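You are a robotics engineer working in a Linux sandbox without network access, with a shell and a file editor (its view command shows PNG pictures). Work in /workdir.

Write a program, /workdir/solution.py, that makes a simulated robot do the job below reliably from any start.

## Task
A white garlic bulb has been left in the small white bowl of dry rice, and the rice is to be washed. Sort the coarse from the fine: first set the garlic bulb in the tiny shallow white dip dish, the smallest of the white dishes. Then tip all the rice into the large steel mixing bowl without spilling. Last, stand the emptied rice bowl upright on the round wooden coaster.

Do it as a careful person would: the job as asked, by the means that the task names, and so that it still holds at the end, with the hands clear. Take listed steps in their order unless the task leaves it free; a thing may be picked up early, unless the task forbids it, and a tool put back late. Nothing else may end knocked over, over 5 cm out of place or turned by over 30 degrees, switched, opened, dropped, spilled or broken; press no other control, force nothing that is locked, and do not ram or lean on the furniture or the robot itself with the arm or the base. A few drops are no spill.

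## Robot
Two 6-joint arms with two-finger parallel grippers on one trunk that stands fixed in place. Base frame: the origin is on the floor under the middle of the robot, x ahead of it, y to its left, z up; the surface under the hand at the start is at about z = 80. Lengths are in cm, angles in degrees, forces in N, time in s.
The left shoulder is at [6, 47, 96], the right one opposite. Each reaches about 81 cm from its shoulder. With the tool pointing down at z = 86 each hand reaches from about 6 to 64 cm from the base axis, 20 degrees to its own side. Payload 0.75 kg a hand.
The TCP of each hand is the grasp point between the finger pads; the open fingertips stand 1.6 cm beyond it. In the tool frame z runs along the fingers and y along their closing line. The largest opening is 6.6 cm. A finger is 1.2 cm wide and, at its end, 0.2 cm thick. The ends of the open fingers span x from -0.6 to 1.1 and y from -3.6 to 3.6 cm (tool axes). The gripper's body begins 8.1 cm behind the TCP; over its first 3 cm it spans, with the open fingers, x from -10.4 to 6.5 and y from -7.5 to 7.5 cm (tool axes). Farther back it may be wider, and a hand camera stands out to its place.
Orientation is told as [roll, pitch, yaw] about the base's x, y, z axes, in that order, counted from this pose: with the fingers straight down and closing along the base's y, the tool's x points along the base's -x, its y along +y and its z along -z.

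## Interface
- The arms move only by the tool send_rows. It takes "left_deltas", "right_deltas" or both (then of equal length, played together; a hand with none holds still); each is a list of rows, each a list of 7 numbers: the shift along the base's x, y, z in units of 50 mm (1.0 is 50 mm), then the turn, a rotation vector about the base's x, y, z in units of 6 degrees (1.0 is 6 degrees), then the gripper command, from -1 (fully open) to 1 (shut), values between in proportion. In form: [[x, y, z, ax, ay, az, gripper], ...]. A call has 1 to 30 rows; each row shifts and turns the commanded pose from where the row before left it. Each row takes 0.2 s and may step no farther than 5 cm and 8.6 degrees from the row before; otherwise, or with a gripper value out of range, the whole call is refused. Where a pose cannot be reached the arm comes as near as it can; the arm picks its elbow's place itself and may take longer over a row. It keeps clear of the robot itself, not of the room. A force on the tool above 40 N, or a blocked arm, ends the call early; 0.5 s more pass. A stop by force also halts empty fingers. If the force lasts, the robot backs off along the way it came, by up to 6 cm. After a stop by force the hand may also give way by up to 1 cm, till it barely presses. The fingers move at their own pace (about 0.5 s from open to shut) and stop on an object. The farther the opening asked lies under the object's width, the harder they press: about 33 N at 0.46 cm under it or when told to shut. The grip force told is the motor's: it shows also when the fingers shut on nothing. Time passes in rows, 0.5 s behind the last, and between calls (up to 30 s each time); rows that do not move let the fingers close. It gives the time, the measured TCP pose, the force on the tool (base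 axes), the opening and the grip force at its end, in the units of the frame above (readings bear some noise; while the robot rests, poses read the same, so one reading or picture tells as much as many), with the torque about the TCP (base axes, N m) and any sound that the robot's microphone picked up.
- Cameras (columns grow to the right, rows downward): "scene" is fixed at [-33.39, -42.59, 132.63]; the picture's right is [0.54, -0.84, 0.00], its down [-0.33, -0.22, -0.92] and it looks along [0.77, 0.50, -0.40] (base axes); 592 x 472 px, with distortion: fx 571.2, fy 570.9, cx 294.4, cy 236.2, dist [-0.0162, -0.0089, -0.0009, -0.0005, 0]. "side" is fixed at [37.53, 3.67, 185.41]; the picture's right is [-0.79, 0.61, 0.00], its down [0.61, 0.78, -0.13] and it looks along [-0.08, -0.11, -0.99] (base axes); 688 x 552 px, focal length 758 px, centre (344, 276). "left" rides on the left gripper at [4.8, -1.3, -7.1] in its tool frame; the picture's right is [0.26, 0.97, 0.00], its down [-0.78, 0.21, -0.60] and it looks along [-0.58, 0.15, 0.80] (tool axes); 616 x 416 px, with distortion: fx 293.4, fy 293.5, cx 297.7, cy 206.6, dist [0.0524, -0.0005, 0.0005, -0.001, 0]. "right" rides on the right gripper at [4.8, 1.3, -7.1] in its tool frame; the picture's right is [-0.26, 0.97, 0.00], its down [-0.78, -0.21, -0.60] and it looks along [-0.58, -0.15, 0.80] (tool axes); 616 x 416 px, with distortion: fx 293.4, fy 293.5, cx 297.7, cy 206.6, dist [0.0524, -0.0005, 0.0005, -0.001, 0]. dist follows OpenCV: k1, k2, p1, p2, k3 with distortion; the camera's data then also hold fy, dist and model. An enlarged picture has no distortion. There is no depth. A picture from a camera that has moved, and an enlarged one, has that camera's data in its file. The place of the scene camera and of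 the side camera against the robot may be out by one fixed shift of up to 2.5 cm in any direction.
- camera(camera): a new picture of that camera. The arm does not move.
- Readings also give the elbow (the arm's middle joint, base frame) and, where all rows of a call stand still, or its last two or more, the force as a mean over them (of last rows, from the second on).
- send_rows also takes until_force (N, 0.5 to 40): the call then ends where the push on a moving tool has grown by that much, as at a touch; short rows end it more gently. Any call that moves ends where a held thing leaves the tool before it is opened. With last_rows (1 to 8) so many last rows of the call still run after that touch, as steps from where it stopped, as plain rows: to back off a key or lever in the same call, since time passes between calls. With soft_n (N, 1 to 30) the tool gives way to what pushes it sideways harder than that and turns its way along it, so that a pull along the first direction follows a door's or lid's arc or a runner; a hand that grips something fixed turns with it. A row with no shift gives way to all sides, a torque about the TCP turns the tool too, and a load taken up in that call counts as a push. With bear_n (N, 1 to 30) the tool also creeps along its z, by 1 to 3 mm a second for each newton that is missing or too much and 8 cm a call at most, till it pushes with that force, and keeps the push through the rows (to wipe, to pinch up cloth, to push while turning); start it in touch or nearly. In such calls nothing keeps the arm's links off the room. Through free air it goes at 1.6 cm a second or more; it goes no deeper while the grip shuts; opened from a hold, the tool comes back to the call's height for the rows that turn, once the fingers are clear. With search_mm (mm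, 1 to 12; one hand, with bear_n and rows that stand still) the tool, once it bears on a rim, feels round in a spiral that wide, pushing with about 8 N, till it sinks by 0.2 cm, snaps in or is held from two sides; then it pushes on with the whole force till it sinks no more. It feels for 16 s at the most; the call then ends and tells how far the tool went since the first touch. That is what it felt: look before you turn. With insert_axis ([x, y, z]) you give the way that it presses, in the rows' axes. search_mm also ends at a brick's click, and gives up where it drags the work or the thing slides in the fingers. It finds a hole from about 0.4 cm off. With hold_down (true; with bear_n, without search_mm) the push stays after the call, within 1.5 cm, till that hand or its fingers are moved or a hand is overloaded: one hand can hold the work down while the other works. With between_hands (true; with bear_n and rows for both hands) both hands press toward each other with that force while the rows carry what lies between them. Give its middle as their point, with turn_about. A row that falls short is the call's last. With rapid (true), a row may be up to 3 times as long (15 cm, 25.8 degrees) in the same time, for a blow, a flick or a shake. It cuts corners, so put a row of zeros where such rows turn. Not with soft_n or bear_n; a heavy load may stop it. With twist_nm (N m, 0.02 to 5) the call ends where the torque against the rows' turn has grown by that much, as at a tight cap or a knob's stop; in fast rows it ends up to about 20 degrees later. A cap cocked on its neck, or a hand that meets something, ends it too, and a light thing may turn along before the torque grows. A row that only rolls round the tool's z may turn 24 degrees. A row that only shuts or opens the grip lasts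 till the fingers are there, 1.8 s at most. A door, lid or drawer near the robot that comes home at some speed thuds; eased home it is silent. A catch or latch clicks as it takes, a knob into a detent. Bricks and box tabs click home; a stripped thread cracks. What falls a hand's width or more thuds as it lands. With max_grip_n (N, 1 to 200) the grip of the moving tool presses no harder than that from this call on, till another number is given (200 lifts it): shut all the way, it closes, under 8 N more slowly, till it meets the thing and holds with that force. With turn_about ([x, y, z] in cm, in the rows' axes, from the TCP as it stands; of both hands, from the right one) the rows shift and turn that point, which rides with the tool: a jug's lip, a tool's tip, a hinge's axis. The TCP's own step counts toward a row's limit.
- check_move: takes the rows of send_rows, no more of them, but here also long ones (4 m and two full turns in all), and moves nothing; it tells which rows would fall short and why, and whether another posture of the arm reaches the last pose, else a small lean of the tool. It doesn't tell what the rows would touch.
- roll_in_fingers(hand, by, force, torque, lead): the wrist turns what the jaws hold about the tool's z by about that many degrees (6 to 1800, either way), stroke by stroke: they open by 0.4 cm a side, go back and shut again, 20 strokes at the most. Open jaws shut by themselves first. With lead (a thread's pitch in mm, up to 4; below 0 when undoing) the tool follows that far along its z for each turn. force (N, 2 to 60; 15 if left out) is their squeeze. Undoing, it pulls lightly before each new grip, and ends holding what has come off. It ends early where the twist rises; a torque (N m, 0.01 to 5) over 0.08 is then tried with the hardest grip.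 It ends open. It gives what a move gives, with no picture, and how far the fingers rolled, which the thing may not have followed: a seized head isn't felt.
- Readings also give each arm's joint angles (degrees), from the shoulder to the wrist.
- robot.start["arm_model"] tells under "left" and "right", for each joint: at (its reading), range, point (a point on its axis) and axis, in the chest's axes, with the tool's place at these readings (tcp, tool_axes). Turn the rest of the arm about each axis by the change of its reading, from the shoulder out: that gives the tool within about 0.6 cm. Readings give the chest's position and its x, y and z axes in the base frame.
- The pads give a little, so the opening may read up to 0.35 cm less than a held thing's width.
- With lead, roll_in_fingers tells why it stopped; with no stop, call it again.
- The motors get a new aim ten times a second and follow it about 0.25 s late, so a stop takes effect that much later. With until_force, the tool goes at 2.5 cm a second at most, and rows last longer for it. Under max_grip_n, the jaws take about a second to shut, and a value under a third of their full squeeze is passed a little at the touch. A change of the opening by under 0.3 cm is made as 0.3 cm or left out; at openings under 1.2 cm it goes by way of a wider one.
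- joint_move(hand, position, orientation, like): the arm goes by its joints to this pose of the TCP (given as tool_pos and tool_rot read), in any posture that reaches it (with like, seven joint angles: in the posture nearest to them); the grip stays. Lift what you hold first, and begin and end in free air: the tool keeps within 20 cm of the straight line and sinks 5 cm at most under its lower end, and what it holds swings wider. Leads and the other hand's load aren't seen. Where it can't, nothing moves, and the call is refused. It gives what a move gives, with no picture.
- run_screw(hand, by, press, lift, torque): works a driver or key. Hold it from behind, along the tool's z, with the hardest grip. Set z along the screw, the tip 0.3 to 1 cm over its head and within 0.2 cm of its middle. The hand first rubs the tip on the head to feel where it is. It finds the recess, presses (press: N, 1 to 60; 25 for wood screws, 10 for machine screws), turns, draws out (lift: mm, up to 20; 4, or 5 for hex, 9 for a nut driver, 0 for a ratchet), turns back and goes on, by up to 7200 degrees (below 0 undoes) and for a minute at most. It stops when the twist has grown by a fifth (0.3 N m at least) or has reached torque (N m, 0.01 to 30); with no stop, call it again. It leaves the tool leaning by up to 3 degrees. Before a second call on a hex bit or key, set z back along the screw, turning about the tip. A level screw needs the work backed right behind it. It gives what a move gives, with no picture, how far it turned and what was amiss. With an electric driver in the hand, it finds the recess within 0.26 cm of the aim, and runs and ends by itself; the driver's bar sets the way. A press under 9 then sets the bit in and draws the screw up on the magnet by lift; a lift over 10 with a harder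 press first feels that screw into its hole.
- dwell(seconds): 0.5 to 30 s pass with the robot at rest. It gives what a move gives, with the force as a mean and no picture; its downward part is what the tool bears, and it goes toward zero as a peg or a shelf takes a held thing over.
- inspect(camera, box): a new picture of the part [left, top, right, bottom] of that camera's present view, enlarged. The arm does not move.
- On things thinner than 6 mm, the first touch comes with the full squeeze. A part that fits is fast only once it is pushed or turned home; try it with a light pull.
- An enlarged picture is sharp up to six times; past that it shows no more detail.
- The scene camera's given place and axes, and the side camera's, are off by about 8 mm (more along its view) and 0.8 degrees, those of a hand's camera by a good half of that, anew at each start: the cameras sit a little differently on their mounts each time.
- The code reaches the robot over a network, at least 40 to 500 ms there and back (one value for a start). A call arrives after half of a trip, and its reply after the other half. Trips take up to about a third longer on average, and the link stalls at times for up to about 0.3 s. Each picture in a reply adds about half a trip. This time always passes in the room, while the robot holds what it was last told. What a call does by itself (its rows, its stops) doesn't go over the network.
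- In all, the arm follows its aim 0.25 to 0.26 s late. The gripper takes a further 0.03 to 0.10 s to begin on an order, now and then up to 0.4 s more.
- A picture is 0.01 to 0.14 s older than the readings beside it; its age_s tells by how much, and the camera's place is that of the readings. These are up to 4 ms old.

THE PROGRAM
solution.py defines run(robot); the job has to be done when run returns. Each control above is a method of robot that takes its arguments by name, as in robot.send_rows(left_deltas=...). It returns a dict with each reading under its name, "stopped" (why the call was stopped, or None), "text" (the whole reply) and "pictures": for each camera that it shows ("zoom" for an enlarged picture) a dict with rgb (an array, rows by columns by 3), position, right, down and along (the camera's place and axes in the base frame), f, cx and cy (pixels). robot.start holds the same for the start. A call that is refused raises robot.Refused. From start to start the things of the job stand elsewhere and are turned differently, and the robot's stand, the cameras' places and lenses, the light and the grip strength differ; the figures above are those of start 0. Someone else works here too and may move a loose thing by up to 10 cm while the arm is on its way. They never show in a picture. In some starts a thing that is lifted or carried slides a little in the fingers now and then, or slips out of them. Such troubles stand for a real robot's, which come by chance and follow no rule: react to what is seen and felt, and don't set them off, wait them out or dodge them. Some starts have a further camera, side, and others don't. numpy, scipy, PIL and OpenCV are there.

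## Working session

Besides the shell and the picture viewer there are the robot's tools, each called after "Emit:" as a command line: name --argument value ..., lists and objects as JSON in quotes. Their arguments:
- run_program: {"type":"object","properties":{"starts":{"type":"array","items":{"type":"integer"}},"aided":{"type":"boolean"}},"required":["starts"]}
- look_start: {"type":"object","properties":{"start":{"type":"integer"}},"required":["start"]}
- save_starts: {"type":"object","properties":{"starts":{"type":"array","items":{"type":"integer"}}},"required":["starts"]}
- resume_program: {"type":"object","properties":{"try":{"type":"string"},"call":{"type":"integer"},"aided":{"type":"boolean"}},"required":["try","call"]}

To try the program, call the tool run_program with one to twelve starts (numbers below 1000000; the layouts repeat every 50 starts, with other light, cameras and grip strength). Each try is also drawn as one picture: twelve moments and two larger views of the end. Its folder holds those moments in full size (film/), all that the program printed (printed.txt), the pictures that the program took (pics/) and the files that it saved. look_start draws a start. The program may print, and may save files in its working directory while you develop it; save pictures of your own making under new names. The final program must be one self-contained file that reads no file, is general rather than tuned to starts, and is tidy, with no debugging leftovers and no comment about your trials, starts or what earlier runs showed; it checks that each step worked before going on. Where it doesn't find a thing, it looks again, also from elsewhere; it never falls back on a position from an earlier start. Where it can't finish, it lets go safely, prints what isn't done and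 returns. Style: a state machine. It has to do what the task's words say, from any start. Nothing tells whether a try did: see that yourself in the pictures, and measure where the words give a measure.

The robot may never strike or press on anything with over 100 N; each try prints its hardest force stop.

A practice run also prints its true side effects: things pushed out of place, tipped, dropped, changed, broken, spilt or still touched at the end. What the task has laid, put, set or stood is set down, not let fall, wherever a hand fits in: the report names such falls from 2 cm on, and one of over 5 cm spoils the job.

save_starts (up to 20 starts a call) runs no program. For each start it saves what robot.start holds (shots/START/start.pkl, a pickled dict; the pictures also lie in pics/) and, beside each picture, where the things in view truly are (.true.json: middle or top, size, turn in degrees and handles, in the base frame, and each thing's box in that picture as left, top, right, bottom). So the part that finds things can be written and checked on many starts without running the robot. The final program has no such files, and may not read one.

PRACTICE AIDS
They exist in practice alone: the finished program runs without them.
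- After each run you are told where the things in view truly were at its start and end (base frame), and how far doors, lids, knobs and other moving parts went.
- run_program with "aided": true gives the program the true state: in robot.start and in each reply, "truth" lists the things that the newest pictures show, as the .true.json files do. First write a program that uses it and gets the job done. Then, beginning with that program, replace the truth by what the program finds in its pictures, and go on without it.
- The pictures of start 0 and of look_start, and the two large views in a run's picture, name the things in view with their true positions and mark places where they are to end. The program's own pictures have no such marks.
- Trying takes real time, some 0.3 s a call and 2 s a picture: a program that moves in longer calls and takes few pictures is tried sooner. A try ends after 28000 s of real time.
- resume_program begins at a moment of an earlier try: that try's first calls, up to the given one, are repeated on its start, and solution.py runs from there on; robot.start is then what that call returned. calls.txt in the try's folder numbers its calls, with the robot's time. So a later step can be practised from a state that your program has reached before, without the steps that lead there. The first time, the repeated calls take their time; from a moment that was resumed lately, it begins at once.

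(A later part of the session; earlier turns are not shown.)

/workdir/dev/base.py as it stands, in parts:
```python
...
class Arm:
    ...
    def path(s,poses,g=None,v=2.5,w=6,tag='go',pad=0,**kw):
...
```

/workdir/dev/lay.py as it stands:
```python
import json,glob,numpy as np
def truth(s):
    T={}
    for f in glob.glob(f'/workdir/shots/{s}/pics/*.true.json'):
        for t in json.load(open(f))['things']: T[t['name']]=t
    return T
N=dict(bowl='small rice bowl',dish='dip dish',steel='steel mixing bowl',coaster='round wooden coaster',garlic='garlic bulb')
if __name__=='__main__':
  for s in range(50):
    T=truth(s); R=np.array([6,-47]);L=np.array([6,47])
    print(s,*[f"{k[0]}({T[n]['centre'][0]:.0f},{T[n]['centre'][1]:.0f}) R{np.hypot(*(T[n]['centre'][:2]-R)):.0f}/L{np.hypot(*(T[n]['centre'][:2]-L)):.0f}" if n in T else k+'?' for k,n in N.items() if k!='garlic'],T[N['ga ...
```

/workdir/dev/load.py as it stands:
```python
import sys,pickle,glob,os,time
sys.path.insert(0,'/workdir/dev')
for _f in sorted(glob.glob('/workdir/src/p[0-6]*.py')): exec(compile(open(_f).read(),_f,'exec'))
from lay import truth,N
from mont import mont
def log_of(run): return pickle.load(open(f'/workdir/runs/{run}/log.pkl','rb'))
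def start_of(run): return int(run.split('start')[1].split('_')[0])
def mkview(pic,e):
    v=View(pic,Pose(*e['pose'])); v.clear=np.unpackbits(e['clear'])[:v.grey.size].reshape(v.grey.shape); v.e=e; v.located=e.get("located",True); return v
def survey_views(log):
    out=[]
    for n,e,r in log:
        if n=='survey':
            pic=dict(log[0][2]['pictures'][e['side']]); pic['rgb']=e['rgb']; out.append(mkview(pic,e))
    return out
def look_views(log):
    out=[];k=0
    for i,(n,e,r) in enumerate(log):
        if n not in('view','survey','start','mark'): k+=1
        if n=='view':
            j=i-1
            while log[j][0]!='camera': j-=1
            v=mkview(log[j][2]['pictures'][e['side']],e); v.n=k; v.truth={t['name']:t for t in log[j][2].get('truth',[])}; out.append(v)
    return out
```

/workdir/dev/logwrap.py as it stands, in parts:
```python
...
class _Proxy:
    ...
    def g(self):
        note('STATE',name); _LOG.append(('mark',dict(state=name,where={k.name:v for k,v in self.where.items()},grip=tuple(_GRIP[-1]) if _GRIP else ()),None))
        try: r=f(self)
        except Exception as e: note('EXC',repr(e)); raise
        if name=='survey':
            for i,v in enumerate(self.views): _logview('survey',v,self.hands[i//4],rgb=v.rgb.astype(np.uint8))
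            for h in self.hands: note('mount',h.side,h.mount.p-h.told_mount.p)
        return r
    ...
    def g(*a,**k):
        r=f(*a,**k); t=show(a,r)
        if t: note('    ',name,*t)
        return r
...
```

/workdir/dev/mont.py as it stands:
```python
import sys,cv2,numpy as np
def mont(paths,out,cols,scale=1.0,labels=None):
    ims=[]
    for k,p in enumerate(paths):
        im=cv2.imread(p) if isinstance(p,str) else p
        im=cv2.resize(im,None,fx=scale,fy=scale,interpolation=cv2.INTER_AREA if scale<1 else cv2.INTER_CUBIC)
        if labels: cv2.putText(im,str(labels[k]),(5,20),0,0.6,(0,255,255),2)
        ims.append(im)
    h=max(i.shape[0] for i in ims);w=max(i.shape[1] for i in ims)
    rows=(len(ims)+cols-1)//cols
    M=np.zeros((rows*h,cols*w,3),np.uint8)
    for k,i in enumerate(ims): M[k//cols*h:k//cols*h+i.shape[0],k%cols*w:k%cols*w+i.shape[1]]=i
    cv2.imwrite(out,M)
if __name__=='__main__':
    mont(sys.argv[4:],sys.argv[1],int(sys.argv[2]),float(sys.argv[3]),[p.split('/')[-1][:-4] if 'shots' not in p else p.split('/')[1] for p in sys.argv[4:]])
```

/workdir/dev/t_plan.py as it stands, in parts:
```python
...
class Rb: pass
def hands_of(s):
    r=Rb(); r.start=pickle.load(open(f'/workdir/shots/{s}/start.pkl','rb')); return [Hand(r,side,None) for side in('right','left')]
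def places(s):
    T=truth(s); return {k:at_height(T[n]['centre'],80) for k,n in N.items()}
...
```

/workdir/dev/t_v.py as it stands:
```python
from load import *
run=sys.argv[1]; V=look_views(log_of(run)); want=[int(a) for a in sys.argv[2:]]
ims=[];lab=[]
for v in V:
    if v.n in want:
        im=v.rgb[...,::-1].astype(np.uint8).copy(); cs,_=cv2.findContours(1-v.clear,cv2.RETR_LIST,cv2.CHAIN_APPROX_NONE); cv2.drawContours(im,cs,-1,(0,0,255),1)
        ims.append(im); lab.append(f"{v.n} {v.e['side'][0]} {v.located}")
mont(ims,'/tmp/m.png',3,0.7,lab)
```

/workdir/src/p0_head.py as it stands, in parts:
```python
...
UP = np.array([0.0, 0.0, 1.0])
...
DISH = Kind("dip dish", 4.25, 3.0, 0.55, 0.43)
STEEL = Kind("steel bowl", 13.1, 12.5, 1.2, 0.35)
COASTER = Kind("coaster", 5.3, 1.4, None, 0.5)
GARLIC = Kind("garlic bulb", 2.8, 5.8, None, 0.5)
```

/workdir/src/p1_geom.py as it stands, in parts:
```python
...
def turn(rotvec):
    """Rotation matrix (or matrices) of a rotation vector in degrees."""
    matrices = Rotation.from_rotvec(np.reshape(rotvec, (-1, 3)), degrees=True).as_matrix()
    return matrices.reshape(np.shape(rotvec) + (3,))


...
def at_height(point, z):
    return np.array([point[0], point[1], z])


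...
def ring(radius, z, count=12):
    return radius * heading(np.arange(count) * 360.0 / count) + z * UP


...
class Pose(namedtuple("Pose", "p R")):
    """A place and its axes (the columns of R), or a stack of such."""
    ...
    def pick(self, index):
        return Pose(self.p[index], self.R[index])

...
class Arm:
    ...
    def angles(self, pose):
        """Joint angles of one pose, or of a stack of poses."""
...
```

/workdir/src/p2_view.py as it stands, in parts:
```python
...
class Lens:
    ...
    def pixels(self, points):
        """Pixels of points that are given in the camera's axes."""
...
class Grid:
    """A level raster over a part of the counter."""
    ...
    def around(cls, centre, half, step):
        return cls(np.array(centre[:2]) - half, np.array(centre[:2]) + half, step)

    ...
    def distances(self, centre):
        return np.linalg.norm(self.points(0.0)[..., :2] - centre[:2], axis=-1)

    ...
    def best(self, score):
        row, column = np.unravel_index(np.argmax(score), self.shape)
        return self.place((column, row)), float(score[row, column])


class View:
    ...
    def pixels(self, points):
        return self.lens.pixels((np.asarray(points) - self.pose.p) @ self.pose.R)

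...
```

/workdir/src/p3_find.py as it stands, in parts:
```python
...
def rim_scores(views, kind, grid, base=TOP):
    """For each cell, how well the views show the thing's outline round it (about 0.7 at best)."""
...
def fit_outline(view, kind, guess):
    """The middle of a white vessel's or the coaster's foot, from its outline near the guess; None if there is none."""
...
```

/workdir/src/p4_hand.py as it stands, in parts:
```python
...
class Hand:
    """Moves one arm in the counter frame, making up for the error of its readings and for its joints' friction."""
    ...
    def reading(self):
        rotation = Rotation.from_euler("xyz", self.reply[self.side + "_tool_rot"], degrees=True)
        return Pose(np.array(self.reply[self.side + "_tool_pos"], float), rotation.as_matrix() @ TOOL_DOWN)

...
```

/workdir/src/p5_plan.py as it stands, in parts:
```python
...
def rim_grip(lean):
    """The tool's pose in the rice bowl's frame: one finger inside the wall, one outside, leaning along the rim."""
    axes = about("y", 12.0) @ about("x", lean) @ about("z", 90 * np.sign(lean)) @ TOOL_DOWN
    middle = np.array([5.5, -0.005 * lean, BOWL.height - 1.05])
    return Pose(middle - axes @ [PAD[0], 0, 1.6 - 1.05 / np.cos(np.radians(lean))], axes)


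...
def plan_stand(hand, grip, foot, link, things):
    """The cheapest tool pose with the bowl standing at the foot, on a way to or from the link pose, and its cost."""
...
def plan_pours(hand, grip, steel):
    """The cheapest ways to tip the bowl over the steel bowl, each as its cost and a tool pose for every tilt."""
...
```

View /tmp/m.png

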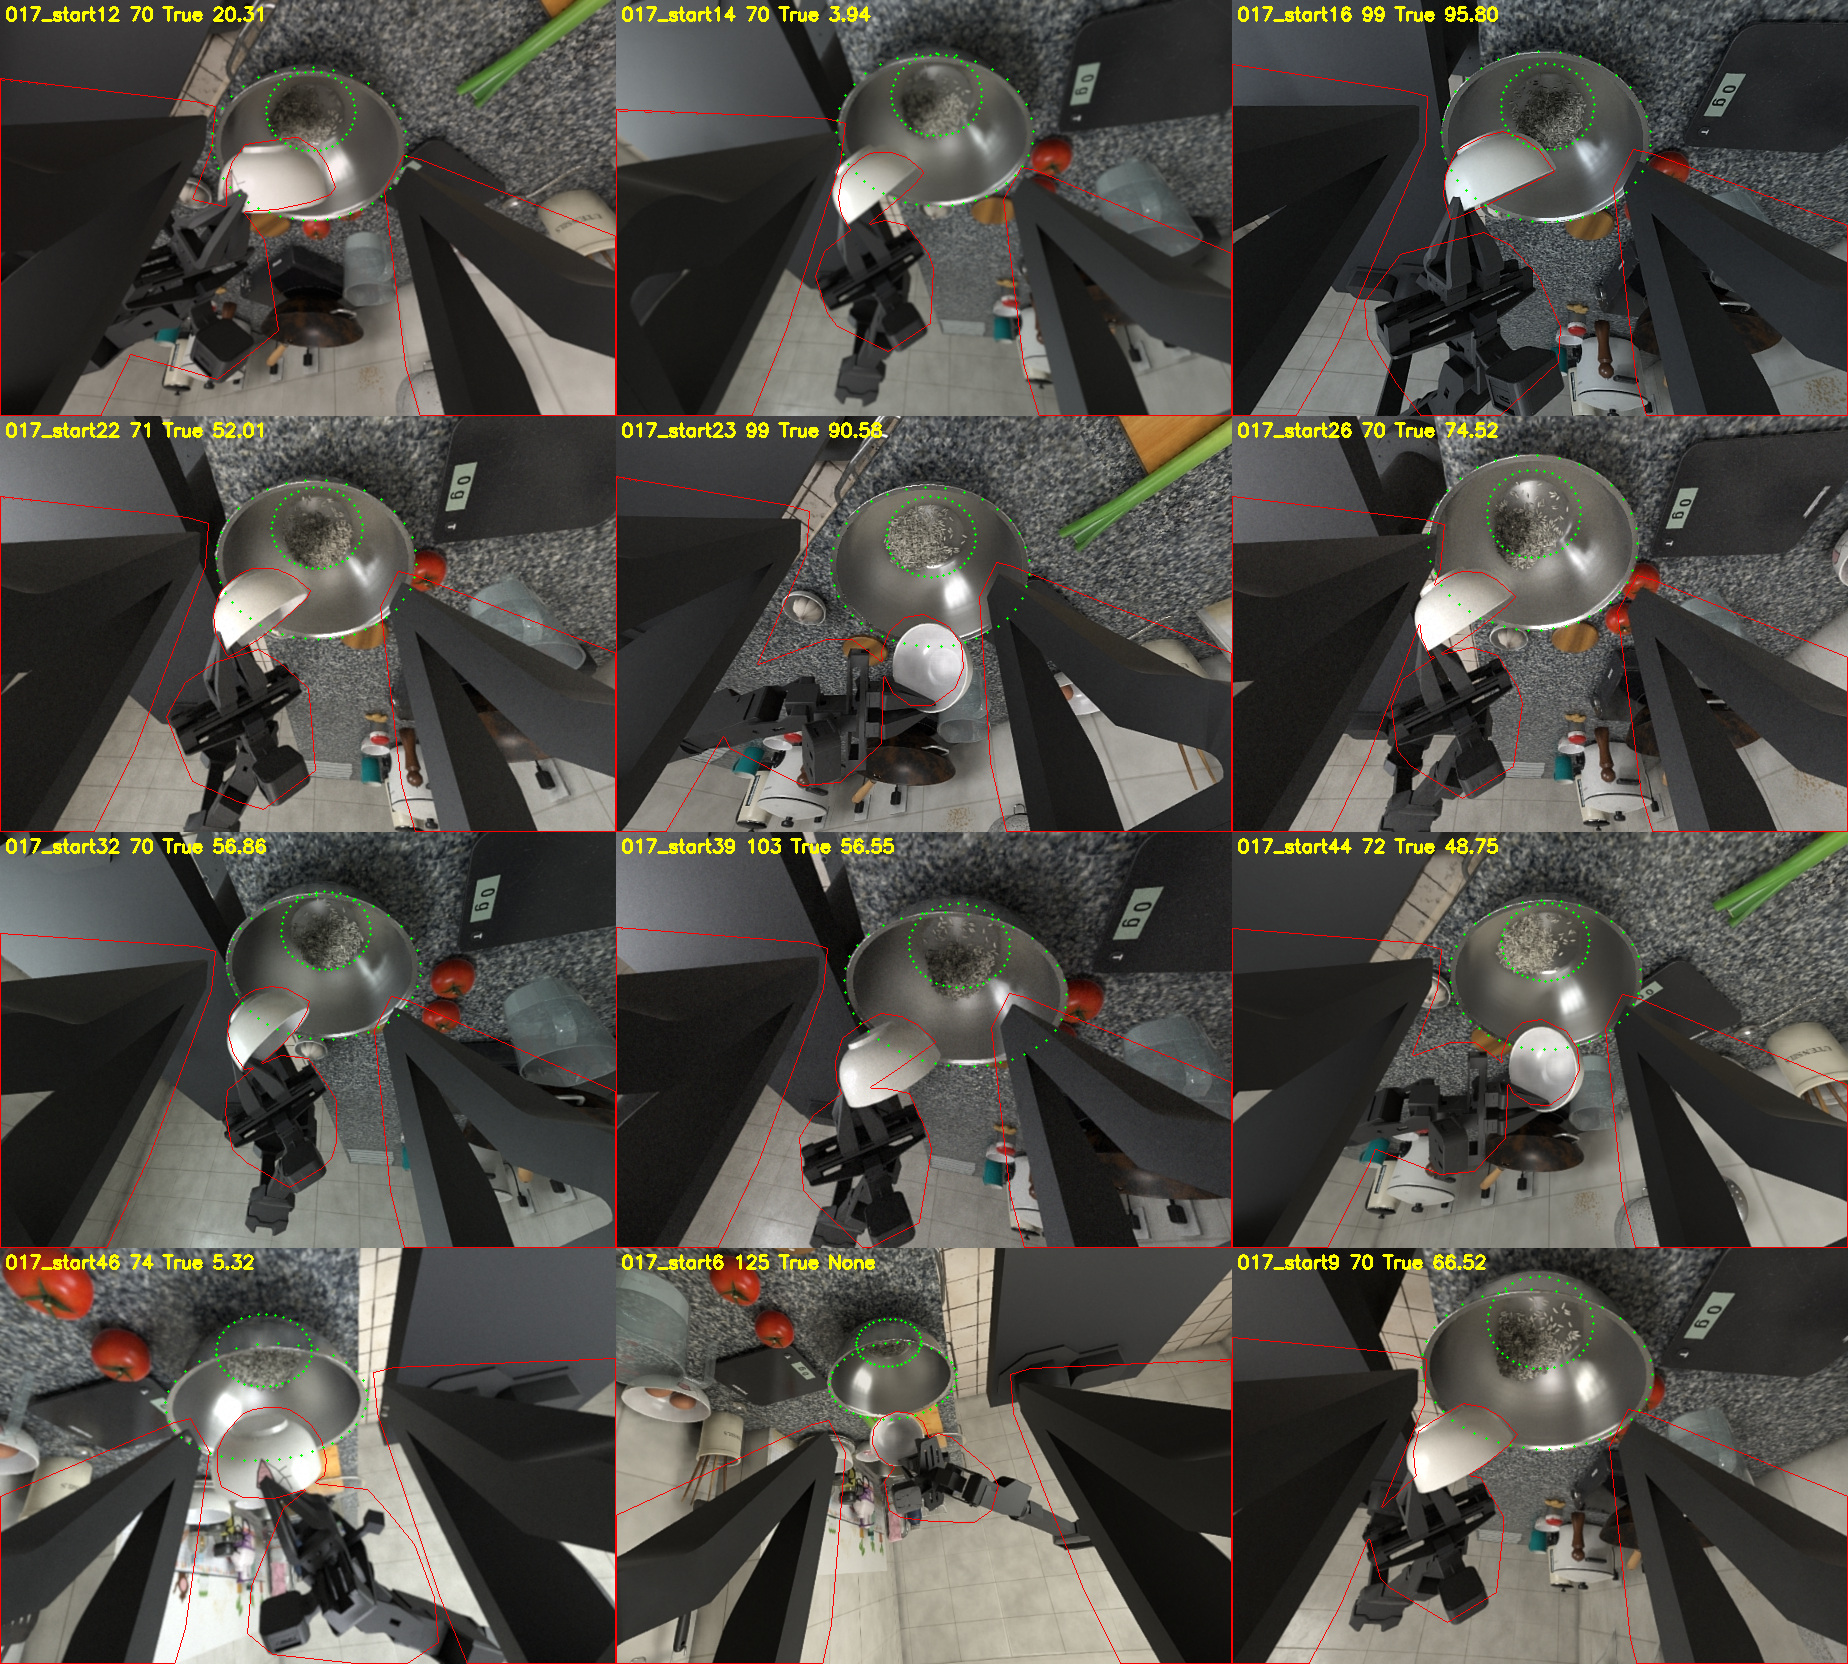

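```bash
cd /workdir && sed -n '/STATE take_bowl/,$p' runs/017_start6/notes.txt | sed 's/ shift.*//; s/F \[.*\] w/w/' | cut -c1-120 | sed -n '1,85p;130,165p'; cd dev; python3 t_v.py 017_start6 67 69 71 73 118 120 130 132 172
```

```text
STATE take_bowl
     plan_grip 9.52 left lean -45.00 [ 47.15 -12.92  85.03]
  #49 100.90 r 19 [30.01, -50.42, 117.11] [3.4, 4.9, 4.0] w 6.60 0.00 
  #50 102.30 l 3 [29.18, 51.14, 117.22] [-0.1, -0.4, -1.1] w 3.20 0.10 
  #51 108.90 l 30 [36.3, -4.15, 95.94] [-15.7, -43.3, -22.1] w 3.20 0.10 
  #52 look l True tool [36.23 -5.07 96.03]
  #53 111.80 l 10 [42.19, -7.71, 90.36] [-14.4, -43.6, -21.0] w 3.20 0.10 
  #54 look l True tool [42.03 -8.66 90.49]
  #55 115.20 l 13 [45.65, -10.25, 86.88] [-13.4, -43.3, -21.3] w 3.20 0.10 
  #56 118.20 l 12 [47.27, -11.67, 84.67] [-14.0, -43.4, -20.9] w 3.20 0.00 
  #57 119.50 l 3 [47.3, -11.68, 84.69] [-14.0, -43.5, -21.0] w 1.32 0.20 
       truth b[44.4, -16.9, 82.9] t1 f79.9
  #58 120.90 l 3 [47.34, -11.65, 84.6] [-14.0, -43.3, -21.1] w 0.46 29.10 
  #59 123.70 l 11 [47.17, -11.44, 85.68] [-12.5, -42.0, -22.0] w 0.46 29.30 
       truth b[44.3, -16.5, 84.2] t5 f80.6
     measure_grip -0.65
  #60 look l True tool [ 46.89 -12.29  85.89]
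  #61 128.40 l 18 [45.26, -8.71, 99.96] [-13.4, -42.7, -21.6] w 0.46 29.10 
       truth b[42.5, -13.7, 98.5] t6 f95.0
     measure_grip -0.19
  #62 look l True tool [45.04 -9.54 99.97]
STATE pour
  #63 135.60 l 30 [46.57, 28.14, 108.05] [51.5, -32.0, -63.4] w 0.46 28.90 
       truth b[45.7, 26.0, 102.8] t46 f95.2
  #64 137.50 l 7 [46.7, 32.7, 108.72] [57.4, -28.8, -66.0] w 0.43 28.90 
       truth b[46.2, 31.1, 103.3] t52 f95.3
  #65 139.30 l 6 [46.33, 32.18, 106.11] [56.9, -26.8, -66.9] w 0.46 28.30 
       truth b[45.7, 30.7, 100.7] t53 f92.7
  #66 145.50 r 28 [39.6, -11.52, 111.58] [8.7, -39.9, 102.1] w 6.60 0.00 
  #67 look r True tool [ 39.26 -11.34 109.98]
     sight steel bowl None
  #68 148.20 r 9 [40.22, -24.08, 120.04] [-1.4, -41.7, 109.3] w 6.60 0.10 
       truth b[45.6, 30.7, 100.4] t53 f92.5
  #69 look r True tool [ 40.05 -23.8  118.52]
     sight steel bowl None
  #70 152.30 r 16 [24.06, -6.67, 119.57] [0.4, -33.4, 82.2] w 6.60 0.10 
  #71 look r False tool [ 23.89  -6.39 118.05]
  #72 155.40 r 11 [32.74, -18.04, 125.22] [-0.3, -32.9, 97.7] w 6.60 0.00 
  #73 look r True tool [ 32.83 -17.67 124.07]
     sight steel bowl None
  #74 161.00 r 23 [29.37, -50.69, 117.53] [1.3, -0.9, 7.7] w 6.60 0.10 
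STATE put_back
  #75 167.60 l 30 [46.97, -4.57, 99.6] [5.4, -42.2, -33.2] w 0.43 29.20 
       truth b[44.6, -9.1, 96.8] t9 f92.8
  #76 173.30 l 26 [46.23, -10.19, 97.83] [-5.9, -41.7, -24.5] w 0.43 29.20 
       truth b[43.7, -15.1, 95.8] t0 f92.9
  #77 178.30 l 22 [47.32, -10.75, 85.07] [-5.4, -40.5, -25.5] w 0.43 29.20 
       truth b[44.7, -15.7, 83.0] t1 f79.9
     measure_grip 0.02
  #78 look l True tool [ 47.03 -11.61  85.23]
  #79 180.90 l 8 [47.25, -10.95, 85.05] [-5.9, -39.9, -25.8] w 0.43 29.40 
  #80 183.10 l 8 [47.28, -11.21, 84.85] [-6.2, -40.5, -26.4] w 0.40 29.20 
       truth b[44.6, -16.2, 82.9] t1 f79.9
  #81 185.30 l 8 [47.38, -11.39, 84.84] [-6.0, -41.1, -26.7] w 0.40 29.30 
  #82 187.10 l 6 [47.39, -11.46, 84.8] [-6.4, -41.2, -26.7] w 0.40 29.10 
  #83 188.80 l 6 [47.41, -11.61, 84.78] [-7.1, -41.8, -26.1] w 0.40 29.00 
       truth b[44.7, -16.6, 82.9] t2 f79.9
  #84 190.60 l 6 [47.41, -11.62, 84.78] [-7.0, -41.7, -25.5] w 0.43 29.10 
  #85 192.50 l 7 [47.43, -11.69, 84.78] [-6.9, -41.9, -26.2] w 0.43 28.30 
  #86 194.30 l 6 [47.43, -11.6, 84.75] [-7.2, -41.9, -25.8] w 0.43 29.20 
     set_down [-0.09  0.46 -0.17]
  #87 195.70 l 3 [46.73, -11.27, 82.61] [-5.5, -39.8, -27.0] w 3.23 0.10 
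       truth b[44.5, -16.1, 83.4] t14 f78.8
  #88 199.40 l 16 [44.02, -8.93, 82.4] [-2.9, -36.5, -28.5] w 3.27 0.10 
       truth b[43.8, -13.3, 83.5] t17 f78.8
  #89 203.20 l 16 [36.98, -4.25, 96.37] [-4.3, -39.1, -27.5] w 3.27 0.10 
       truth b[42.0, -12.0, 82.8] t0 f80.0
  #90 204.60 l 3 [36.93, -4.13, 96.34] [-4.2, -39.1, -27.7] w 6.57 0.10 
STATE review
  #91 208.10 l 15 [40.12, 26.36, 102.14] [0.9, -4.7, -33.3] w 6.57 0.00 
  #92 look l True tool [ 40.37  25.3  102.08]
     sight steel bowl [41.2 24.4 80. ]
  #93 211.60 l 13 [29.74, 51.33, 117.1] [0.9, -0.8, -0.6] w 6.57 0.00 
  #94 216.40 r 21 [30.11, -7.64, 101.39] [1.8, -0.2, 65.0] w 6.60 0.00 
  #95 look r True tool [ 30.19  -7.31 100.74]
     sight dip dish [32.49 -5.44 80.  ]
     garlic_in dip dish [32.7 -5.1 80. ]
  #96 219.10 r 9 [42.3, -19.55, 101.41] [4.0, 3.3, 41.4] w 6.60 0.10 
  #97 look r True tool [ 42.27 -19.49 100.75]
     sight rice bowl [ 41.89 -12.66  80.  ]
  #98 221.30 r 6 [40.17, -14.48, 101.84] [6.1, 0.7, 47.5] w 6.60 0.10 
  #99 look r True tool [ 40.14 -14.37 101.1 ]
     sight rice bowl [ 41.89 -12.62  80.  ]
     rice_area rice bowl 31.99
STATE take_bowl
  #128 look l True tool [42.54  5.39 99.12]
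  #129 303.30 l 13 [39.12, -4.45, 92.84] [-10.3, -35.6, 6.3] w 0.36 29.20 
       truth b[39.5, -10.2, 90.9] t3 f87.6
     measure_grip 0.05
  #130 look l True tool [39.   -5.4  92.88]
     sight coaster None
  #131 306.70 l 11 [35.35, -5.17, 101.29] [-9.6, -36.2, 4.7] w 0.36 29.10 
       truth b[35.6, -10.8, 99.3] t3 f96.1
     measure_grip -0.02
  #132 look l True tool [ 35.33  -6.01 101.25]
     sight coaster None
STATE put_back
  #133 311.20 l 16 [44.63, -6.68, 101.09] [-8.2, -34.4, -26.6] w 0.36 28.90 
       truth b[42.1, -11.7, 99.0] t1 f96.0
  #134 315.80 l 20 [44.65, -6.75, 88.16] [-6.2, -33.8, -27.2] w 0.36 28.90 
       truth b[42.1, -11.8, 85.9] t1 f82.9
     measure_grip -0.05
  #135 look l True tool [44.49 -7.71 88.26]
  #136 318.20 l 6 [44.85, -6.93, 87.1] [-9.9, -34.0, -25.5] w 0.36 28.60 
       truth b[42.3, -12.1, 85.1] t2 f81.9
  #137 320.10 l 7 [44.84, -6.76, 86.11] [-10.1, -34.1, -25.6] w 0.36 29.20 
       truth b[42.2, -11.9, 84.1] t2 f81.0
  #138 321.90 l 6 [45.0, -6.76, 85.64] [-9.7, -34.1, -24.9] w 0.36 28.80 
       truth b[42.4, -12.0, 83.6] t2 f80.5
  #139 323.50 l 5 [44.92, -6.67, 85.2] [-9.6, -33.9, -25.1] w 0.36 29.20 
       truth b[42.4, -11.9, 83.1] t2 f80.1
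  #140 325.00 l 5 [44.92, -6.72, 84.94] [-9.7, -33.9, -25.0] w 0.36 29.10 
  #141 326.80 l 6 [45.0, -6.81, 84.95] [-9.9, -34.3, -24.8] w 0.36 29.20 
  #142 328.60 l 6 [45.04, -6.85, 84.93] [-10.1, -34.6, -24.6] w 0.36 29.30 
  #143 330.10 l 5 [45.05, -6.86, 84.93] [-10.2, -34.5, -24.6] w 0.36 28.50 
     set_down [ 0.17 -0.1  -0.08]
  #144 331.90 l 3 [45.05, -6.79, 84.91] [-9.8, -34.5, -24.7] w 3.17 0.00 
       truth b[42.5, -12.3, 82.8] t0 f80.0
  #145 334.20 l 9 [43.62, -5.41, 88.01] [-9.9, -34.4, -24.0] w 3.17 0.00 
  #146 336.80 l 10 [38.67, -0.8, 97.33] [-10.1, -34.8, -24.4] w 3.17 0.00 
  #147 338.20 l 3 [38.59, -0.7, 97.31] [-10.0, -34.7, -24.6] w 6.57 0.10 
```

View /tmp/m.png

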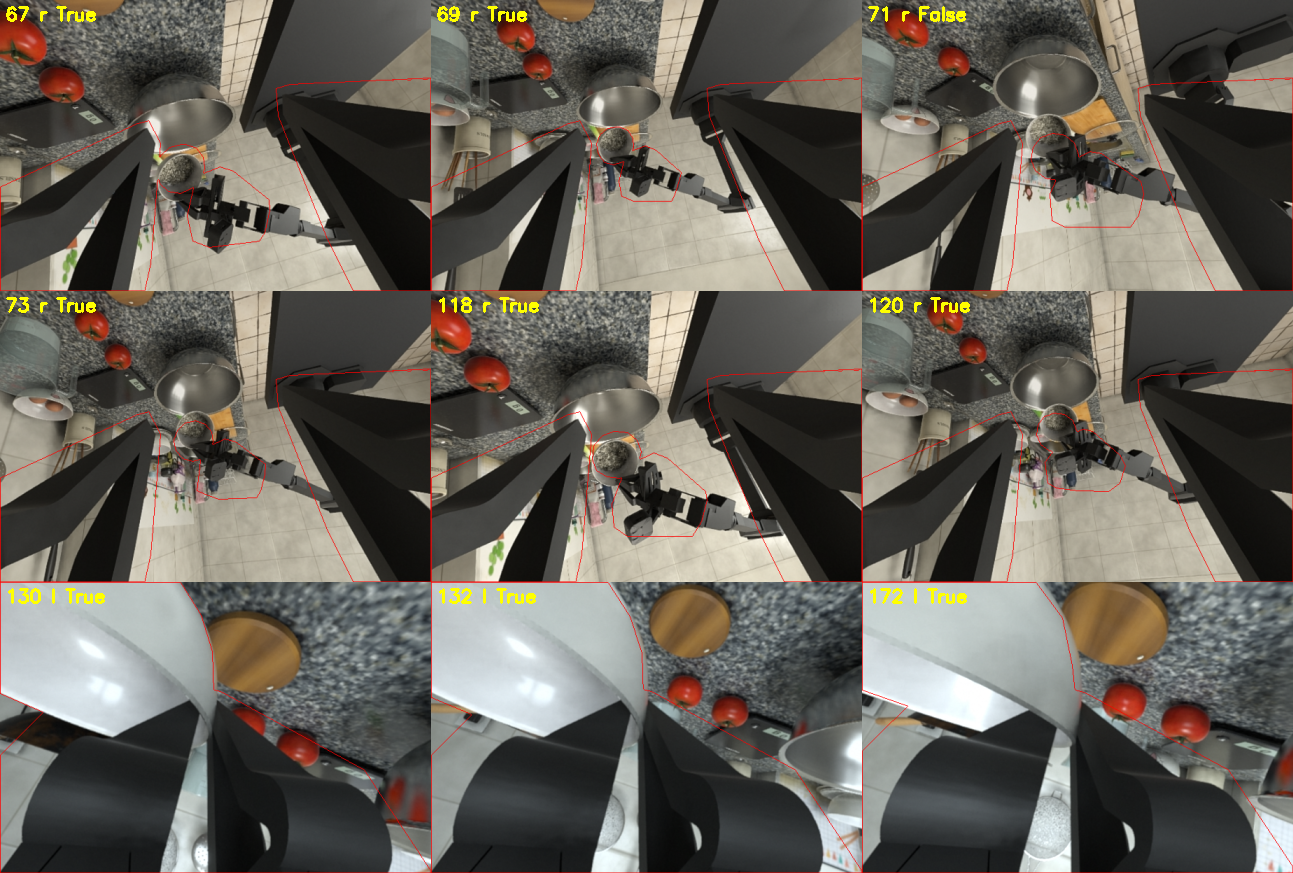

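```bash
cd /workdir/dev && cat > t_cmd.py <<'E'
from load import *
from t_plan import Rb
np.set_printoptions(precision=1,suppress=True,floatmode='fixed',sign=' ',linewidth=200)
run=sys.argv[1]; a,b=map(int,sys.argv[2:4]); log=log_of(run); r=Rb(); r.start=log[0][2]
H={s:Hand(r,s,None) for s in('right','left')}; k=0
for n,e,r in log:
    if n not in('view','survey','start','mark'): k+=1
    if n=='send_rows':
        s='left' if 'left_deltas' in e else 'right'; h=H[s]; h.reply=r
        for row in e[s+'_deltas']: h.command=Pose(h.command.p+5*np.array(row[:3]),turn(6*np.array(row[3:6]))@h.command.R)
        if r['stopped']: h.command=h.reading
        if a<=k<=b: print(k,s[0],h.reading.p,'cmd-read',h.command.p-h.reading.p,'q',h.arm.angles(h.reading)[:3],'dq',h.arm.angles(h.command)-h.arm.angles(h.reading),'F',np.array(r[s+'_ft_force']),r[s+'_width'])
E
python3 t_cmd.py 017_start6 51 90 | grep " l "; grep -n "short\|reach" ../runs/017_start6/calls.txt | head; sed -n 95,100p ../runs/017_start6/calls.txt | cut -c1-300
```

```text
51 l [36.3 -4.2 95.9] cmd-read [ 0.1 -0.7  0.3] q [-64.0  35.8  75.5] dq [-0.4  1.1 -2.2  0.0  1.1 -0.1] F [-5.0 11.2  1.0] 3.2
53 l [42.2 -7.7 90.4] cmd-read [ 0.6 -0.5  0.4] q [-60.6  51.6  59.3] dq [-0.0  1.3 -3.3 -0.2  2.3  0.4] F [-10.5  19.2   1.5] 3.2
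55 l [ 45.6 -10.2  86.9] cmd-read [ 0.6 -0.6  0.3] q [-59.0  63.6  43.1] dq [ 0.0  1.9 -4.1 -0.2  2.0  0.3] F [-12.7  21.7   2.2] 3.2
56 l [ 47.3 -11.7  84.7] cmd-read [ 0.6 -0.6  0.5] q [-58.3  71.2  32.5] dq [-0.1  2.4 -5.5 -0.2  2.6  0.5] F [-15.1  24.1   5.0] 3.2
57 l [ 47.3 -11.7  84.7] cmd-read [ 0.5 -0.6  0.5] q [-58.2  71.2  32.5] dq [-0.1  2.4 -5.5 -0.2  2.7  0.3] F [-7.2 11.8  4.1] 1.32
58 l [ 47.3 -11.7  84.6] cmd-read [ 0.5 -0.6  0.6] q [-58.1  71.3  32.3] dq [-0.2  2.3 -5.3  0.3  2.6 -0.2] F [-11.4  17.9   3.7] 0.46
59 l [ 47.2 -11.4  85.7] cmd-read [ 0.4 -1.1  4.7] q [-58.2  70.8  30.6] dq [-0.4 -0.9 -5.5  0.0  2.9  0.2] F [  4.0  -4.4 -11.7] 0.46
61 l [ 45.3  -8.7 100.0] cmd-read [ 0.0 -0.1  4.2] q [-58.3  53.9  35.7] dq [-0.3 -1.7 -3.1  0.9  1.5 -0.6] F [  0.2   0.6 -11.4] 0.46
63 l [  46.6   28.1  108.0] cmd-read [-0.1  0.1  1.0] q [-40.2   3.8 101.5] dq [-0.7 -0.9  0.5  3.3  0.7 -3.6] F [ 11.8 -12.3   0.6] 0.46
64 l [  46.7   32.7  108.7] cmd-read [-0.2  0.0  1.0] q [-35.3  -0.7 107.0] dq [-0.9 -0.8  0.4  3.6  1.1 -3.6] F [ 11.6 -10.7  -0.2] 0.43
65 l [  46.3   32.2  106.1] cmd-read [ 0.2 -0.4 -0.4] q [-36.2   1.0 110.0] dq [-1.1  1.3  0.2  3.7  1.2 -4.2] F [ 1.3  0.1  4.2] 0.46
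75 l [47.0 -4.6 99.6] cmd-read [ 0.1 -0.6  0.8] q [-57.9  52.1  38.8] dq [-0.5  1.6 -4.0  0.6  2.0 -0.7] F [-14.1  25.8  -8.9] 0.43
76 l [ 46.2 -10.2  97.8] cmd-read [ 0.2 -0.6  1.1] q [-59.8  66.4  15.1] dq [ -0.2   6.6 -14.5  -0.4   6.5   1.2] F [-10.2  16.6  -2.9] 0.43
77 l [ 47.3 -10.8  85.1] cmd-read [ 0.5 -0.4  0.9] q [-58.9  73.5  25.1] dq [-0.0  2.2 -5.7 -0.2  2.9  0.1] F [ 4.3 -8.0  2.1] 0.43
79 l [ 47.2 -10.9  85.0] cmd-read [ 0.5 -0.7  1.2] q [-58.8  74.1  23.7] dq [-0.2  3.0 -7.8 -0.2  3.7  0.7] F [-10.1  17.0   0.3] 0.43
80 l [ 47.3 -11.2  84.8] cmd-read [-0.1 -0.9 -0.1] q [-58.7  74.4  23.9] dq [-0.6  4.2 -8.0 -0.5  3.8  0.9] F [-14.8  26.6   5.1] 0.4
81 l [ 47.4 -11.4  84.8] cmd-read [-0.6 -0.5 -2.0] q [-58.8  74.8  23.2] dq [-0.7  5.0 -7.1 -1.1  4.0  1.0] F [  1.0   1.6  15.6] 0.4
82 l [ 47.4 -11.5  84.8] cmd-read [-0.6 -0.5 -2.4] q [-58.7  74.8  23.5] dq [-0.7  5.3 -7.0 -0.6  4.1  0.3] F [-12.9  24.6  14.2] 0.4
83 l [ 47.4 -11.6  84.8] cmd-read [-0.6 -0.3 -2.7] q [-58.8  74.7  24.1] dq [-0.7  5.7 -7.4 -0.9  4.7  1.0] F [ 10.3 -14.5  17.8] 0.4
84 l [ 47.4 -11.6  84.8] cmd-read [-0.6 -0.2 -3.2] q [-59.0  75.1  23.1] dq [-0.5  5.5 -6.2 -1.2  3.7  1.4] F [-11.4  25.3  16.7] 0.43
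85 l [ 47.4 -11.7  84.8] cmd-read [-0.6 -0.2 -3.4] q [-58.9  75.0  23.3] dq [-0.6  5.8 -6.3 -0.7  3.5  0.6] F [-2.1  4.6 20.0] 0.43
86 l [ 47.4 -11.6  84.8] cmd-read [-0.7  0.0 -2.7] q [-58.8  74.6  24.2] dq [-0.6  4.5 -5.3 -0.6  4.3  1.4] F [ 15.3 -20.3  13.4] 0.43
87 l [ 46.7 -11.3  82.6] cmd-read [ 0.0 -0.3 -0.6] q [-59.2  75.9  24.9] dq [-0.3  3.3 -6.0 -0.6  3.7  1.5] F [ 1.9 -3.4  4.7] 3.23
88 l [44.0 -8.9 82.4] cmd-read [ 0.3 -1.0  2.7] q [-60.4  67.6  40.4] dq [-0.4 -0.3 -4.0  0.0  2.6  0.4] F [ 6.5 -9.8 -5.4] 3.27
89 l [37.0 -4.2 96.4] cmd-read [ 0.1 -0.2  2.1] q [-65.1  40.0  64.7] dq [-0.2 -1.2 -1.5  0.2  1.3  0.0] F [  9.6 -19.3  -1.7] 3.27
90 l [36.9 -4.1 96.3] cmd-read [ 0.1 -0.3  2.1] q [-65.0  39.7  65.2] dq [-0.2 -0.9 -1.9  0.1  1.5 -0.0] F [  9.6 -19.7  -0.1] 6.57
95 216.4 s camera
96 219.1 s send_rows
97 219.2 s camera
98 221.3 s send_rows
99 221.3 s camera
100 227.0 s send_rows
```

```bash
cd /workdir/dev && cat > /tmp/a.py <<'E'
import sys; sys.path.insert(0,'/workdir/dev')
from load import *
V={v.n:v for v in look_views(log_of('017_start6'))}
ims=[]
for n,k,c in [(67,STEEL,[41.2,24.4,80]),(69,STEEL,[41.2,24.4,80]),(73,STEEL,[41.2,24.4,80]),(118,STEEL,[41.2,24.4,80]),(120,STEEL,[41.2,24.4,80]),(130,COASTER,[47.9,-2.6,80]),(132,COASTER,[47.9,-2.6,80]),(172,COASTER,[47.9,-2.6,80])]:
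    v=V[n]; g=Grid.around(c,17+k.radius,.2); s=rim_scores([v],k,g); p,sc=g.best(s); far=g.best(s*(g.distances(p)>3))
    print(n,p,round(sc,2),far, fit_outline(v,k,at_height(p,80)) if k is COASTER else '')
    im=v.rgb[...,::-1].astype(np.uint8).copy()
    for z in (k.height,0.15) if k is COASTER else (k.height,):
      for u in v.pixels(at_height(p,80)+ring(k.radius,z,60)): cv2.circle(im,tuple(int(a) for a in u),1,(0,255,0),-1)
    ims.append(im[:260,100:500])
mont(ims,'/tmp/m.png',4,1.15,['']*8)
V={v.n:v for v in look_views(log_of('017_start44'))}
for n in V:
    if 62<n<70: v=V[n]; c=[37.6,21.4,80]; g=Grid.around(c,30,.2); s=rim_scores([v],STEEL,g); p,sc=g.best(s); print(n,v.located,p,sc,g.best(s*(g.distances(p)>3)))
E
python3 /tmp/a.py
```

```text
67 [40.4 24.4] 0.23 (array([58.2, 17.2]), 0.20050484122609827) 
69 [41.6 23.8] 0.32 (array([64. , 39.2]), 0.22115413014724053) 
73 [41.6 23.8] 0.34 (array([65.8, 20.4]), 0.20422642519438391) 
118 [58.2 17.6] 0.2 (array([49.2, 16.4]), 0.19861015165651907) 
120 [41.4 23.8] 0.4 (array([40., 44.]), 0.1968025877138935) 
130 [47.6 -2.6] 0.7 (array([49.8, -0.4]), 0.24320826981593321) None
132 [48.  -2.6] 0.81 (array([65., 17.]), 0.24809682561837987) None
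172 [47.8 -2.4] 0.72 (array([68.6, 12.8]), 0.2652413608971495) [47.88062606 -2.69873141 80.        ]
65 True [38.  21.4] 0.3443657861415301 (array([41.2,  2.8]), 0.2097894896895736)
67 True [37.6 21.4] 0.4340633295458405 (array([52.6, -2.8]), 0.34639126847268475)
```

View /tmp/m.png

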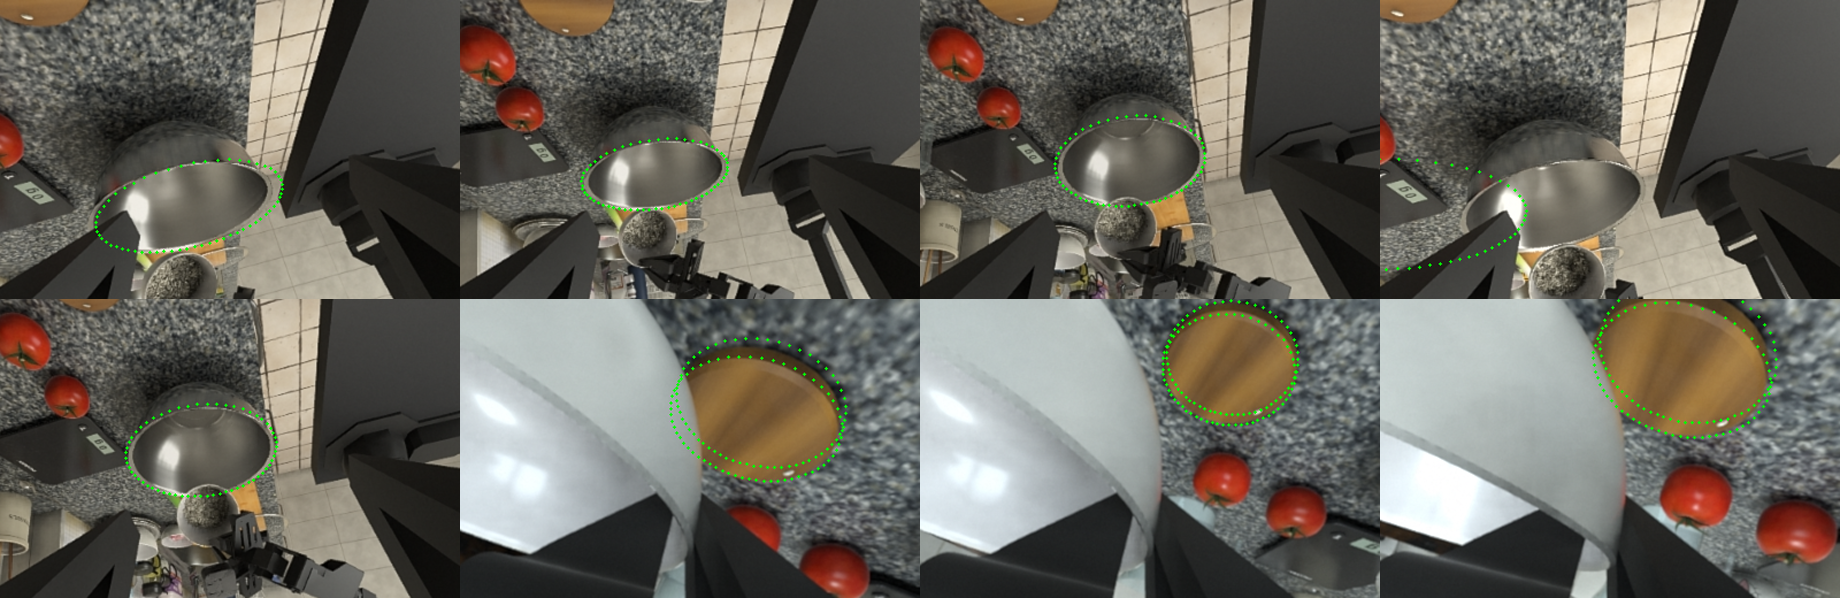

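```bash
cd /workdir/dev && cat > t_lean.py <<'E'
from t_plan import *
for s in map(int,sys.argv[1:]):
    H=hands_of(s); P=places(s); things={STEEL:P['steel'],DISH:P['dish'],GARLIC:P['dish']}; out=[]
    for h in H:
        for L in (15,25,35,45):
            best=(999,)
            for lean in (L,-L):
                G=rim_grip(lean)
                for c,pour in plan_pours(h,G,P['steel'])[:3]:
                    a,_=plan_stand(h,G,P['bowl'],pour.pick(0),things); b,_=plan_stand(h,G,P['coaster']+UP*1.4,pour.pick(0),things)
                    best=min(best,(c+a+b,c,lean))
            out.append(f"{best[0]:5.1f}" if best[0]<100 else '    -')
        out.append('|')
    print(f"{s:2d} steel {P['steel'][:2].round(0)} bowl {P['bowl'][:2].round(0)}",*out)
E
python3 t_lean.py $(seq 0 49); cat t_ds.py | head -40
```

```text
 0 steel [38. 11.] bowl [ 40. -27.]   1.7   0.9   0.6   0.3 |     -     -     -     - |
 1 steel [38. 16.] bowl [ 40. -22.]   3.0   2.3   1.8   0.7 |     -     -     -     - |
 2 steel [34. 17.] bowl [ 40. -22.]   2.7   2.3   1.2   0.6 |     -     -     -     - |
 3 steel [33.  5.] bowl [ 40. -27.]   0.4   0.3   0.3   0.3 |     -     -     -     - |
 4 steel [40. 17.] bowl [ 45. -27.]   5.4   3.6   2.6   1.5 |     -     -     -     - |
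 5 steel [34. 18.] bowl [ 40. -17.]   3.4   2.6   2.4   1.0 |     -     -  13.7  18.5 |
 6 steel [41. 25.] bowl [ 45. -17.]     -     -  17.4  13.5 |     -     -     -  10.2 |
 7 steel [43. 16.] bowl [ 45. -22.]   4.8   4.1   2.9   1.7 |     -     -     -     - |
 8 steel [38. 16.] bowl [ 40. -22.]   3.0   2.3   1.8   0.7 |     -     -     -     - |
 9 steel [43. 21.] bowl [ 45. -17.]  22.1   9.4   7.3   5.1 |     -     -     -  16.6 |
10 steel [38. 11.] bowl [ 40. -27.]   1.7   0.9   0.6   0.4 |     -     -     -     - |
11 steel [36. 19.] bowl [ 40. -17.]   4.9   3.4   2.2   1.4 |     -     -   8.9   6.8 |
12 steel [36. 19.] bowl [ 40. -22.]   4.8   4.1   2.8   1.7 |     -     -     -     - |
13 steel [34. 17.] bowl [ 40. -22.]   2.7   2.3   1.2   0.6 |     -     -     -     - |
14 steel [36. 21.] bowl [ 40. -22.]   7.0   5.9   4.1   2.4 |     -     -     -     - |
15 steel [34. 14.] bowl [ 40. -22.]   1.6   1.4   0.6   0.4 |     -     -     -     - |
16 steel [34. 11.] bowl [ 40. -27.]   1.3   0.5   0.4   0.3 |     -     -     -     - |
17 steel [34. 21.] bowl [ 40. -17.]   5.6   4.9   3.2   2.3 |     -     -   7.2   2.6 |
18 steel [38. 16.] bowl [ 40. -22.]   3.0   2.3   1.8   0.7 |     -     -     -     - |
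19 steel [38. 21.] bowl [ 40. -17.]   8.9   5.9   5.0   3.2 |     -     -   8.1   4.6 |
20 steel [39. 12.] bowl [ 45. -22.]   2.1   1.7   0.9   0.7 |     -     -     -     - |
21 steel [40. 17.] bowl [ 45. -27.]   5.8   3.8   2.8   1.6 |     -     -     -     - |
22 steel [38. 16.] bowl [ 40. -22.]   3.0   2.3   1.8   0.7 |     -     -     -     - |
23 steel [37. 22.] bowl [ 40. -22.]  10.8   6.7   4.9   3.9 |     -     -     -     - |
24 steel [38. 16.] bowl [ 40. -22.]   3.0   2.3   1.8   0.7 |     -     -     -     - |
25 steel [38. 12.] bowl [ 45. -27.]   1.6   1.2   0.6   0.4 |     -     -     -     - |
26 steel [41. 24.] bowl [ 45. -17.]     -  19.5  13.2   9.5 |     -     -     -  15.7 |
27 steel [43. 16.] bowl [ 45. -22.]   4.8   4.1   2.9   1.7 |     -     -     -     - |
28 steel [34.  8.] bowl [ 40. -27.]   0.5   0.4   0.3   0.3 |     -     -     -     - |
29 steel [33. 21.] bowl [ 40. -22.]   5.4   4.6   3.0   2.1 |     -     -     -     - |
30 steel [38. 11.] bowl [ 40. -27.]   1.7   0.9   0.6   0.3 |     -     -     -     - |
31 steel [34. 14.] bowl [ 40. -27.]   1.5   1.2   0.5   0.4 |     -     -     -     - |
32 steel [35. 20.] bowl [ 40. -22.]   4.9   4.2   2.9   1.8 |     -     -     -     - |
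33 steel [38. 11.] bowl [ 40. -27.]   1.7   0.9   0.6   0.3 |     -     -     -     - |
34 steel [33. 16.] bowl [ 40. -22.]   2.1   1.6   1.1   0.6 |     -     -     -     - |
35 steel [35. 20.] bowl [ 40. -22.]   5.0   4.5   2.9   1.9 |     -     -     -     - |
36 steel [34.  9.] bowl [ 40. -27.]   0.7   0.5   0.3   0.2 |     -     -     -     - |
37 steel [43. 16.] bowl [ 45. -22.]   4.8   4.0   2.9   1.7 |     -     -     -     - |
38 steel [38. 12.] bowl [ 45. -22.]   1.6   1.2   0.6   0.4 |     -     -     -     - |
39 steel [38. 21.] bowl [ 40. -17.]   8.9   5.9   5.0   3.2 |     -     -   7.3   7.2 |
40 steel [38. 16.] bowl [ 40. -22.]   3.0   2.3   1.8   0.7 |     -     -     -     - |
41 steel [35. 18.] bowl [ 40. -22.]   4.2   3.1   1.9   1.3 |     -     -     -     - |
42 steel [35. 16.] bowl [ 40. -22.]   2.4   2.0   1.1   0.6 |     -     -     -     - |
43 steel [39. 13.] bowl [ 45. -27.]   2.2   1.4   0.8   0.4 |     -     -     -     - |
44 steel [38. 21.] bowl [ 40. -17.]   8.8   5.8   5.0   3.1 |     -     -   7.3   2.0 |
45 steel [40. 32.] bowl [45. -7.]     -     -     -     - |   2.9   0.6   0.3   0.3 |
46 steel [38. 26.] bowl [ 40. -12.]     -  22.1  14.1  10.5 |   7.1   1.9   0.9   0.5 |
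47 steel [34. 11.] bowl [ 40. -27.]   1.0   0.6   0.4   0.3 |     -     -     -     - |
48 steel [35. 11.] bowl [ 40. -22.]   1.1   0.8   0.4   0.3 |     -     -     -     - |
49 steel [39. 15.] bowl [ 45. -27.]   2.8   2.1   1.5   0.6 |     -     -     -     - |
from ds import *
kind=globals()[sys.argv[1]]; rows=[]
for run in runs(sys.argv[2] if len(sys.argv)>2 else '009'):
    for v in dataset(run):
        if not v.located or kind not in v.at: continue
        foot=v.at[kind].copy()
        if foot[2]>82 or v.tilts[kind]>8: continue
        foot[2]=TOP if foot[2]<80.7 else 81.4
        sh=shown(v,kind,foot); el=elev(v,foot+UP*kind.height)
        if sh<.35 or el<25 or (kind is COASTER and apart(v.at[BOWL],foot)<8 and v.at[BOWL][2]<83): continue
        grid=Grid.around(foot,17+kind.radius,0.2)
        sc=rim_scores([v],kind,grid,foot[2]); d=np.linalg.norm(grid.points(0.)[...,:2]-foot[:2],axis=-1)
        p,s=grid.best(np.where(d<1.5,sc,-1)); p2,s2=grid.best(np.where(d>2.5,sc,-1))
        r=sight([v],kind,grid,{STEEL:v.at[STEEL]} if kind is not STEEL else {})
        err=None if r is None else apart(r,foot)
        rows.append((run,v.n,v.state,sh,el,np.linalg.norm(v.pose.p-foot),s,s2,err,r is not None and fit_outline(v,kind,r) is not None))
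pickle.dump(rows,open(f'/tmp/ds_{sys.argv[1]}.pkl','wb'))
for lo,hi in ((.35,.6),(.6,.85),(.85,1.01)):
  for a,b in ((25,40),(40,55),(55,91)):
    R=[r for r in rows if lo<=r[3]<hi and a<=r[4]<b]
    if R: print(f'shown {lo}-{hi} elev {a}-{b}: n={len(R)} ok={sum(r[8] is not None and r[8]<1 for r in R)} wrong={sum(r[8] is not None and r[8]>=1 for r in R)} fine={sum(r[9] for r in R)} score pct',np.round(np.percentile([r[6] for r in R],[0,10,50]),2),'rival',np.round(np.percentile([r[7] for r in R],[50,90,100]),2))
print("err",np.round(np.percentile([r[8] for r in rows if r[8] is not None],[50,90,100]),2),[ (r[0][:3]+'_'+r[0][9:],r[1],round(float(r[3]),1),round(r[4]),round(r[6],2),round(r[7],2),r[8] and round(r[8],1)) for r in rows if r[3]>.85 and r[4]>45 and (r[8] is None or r[8]>1)])
```

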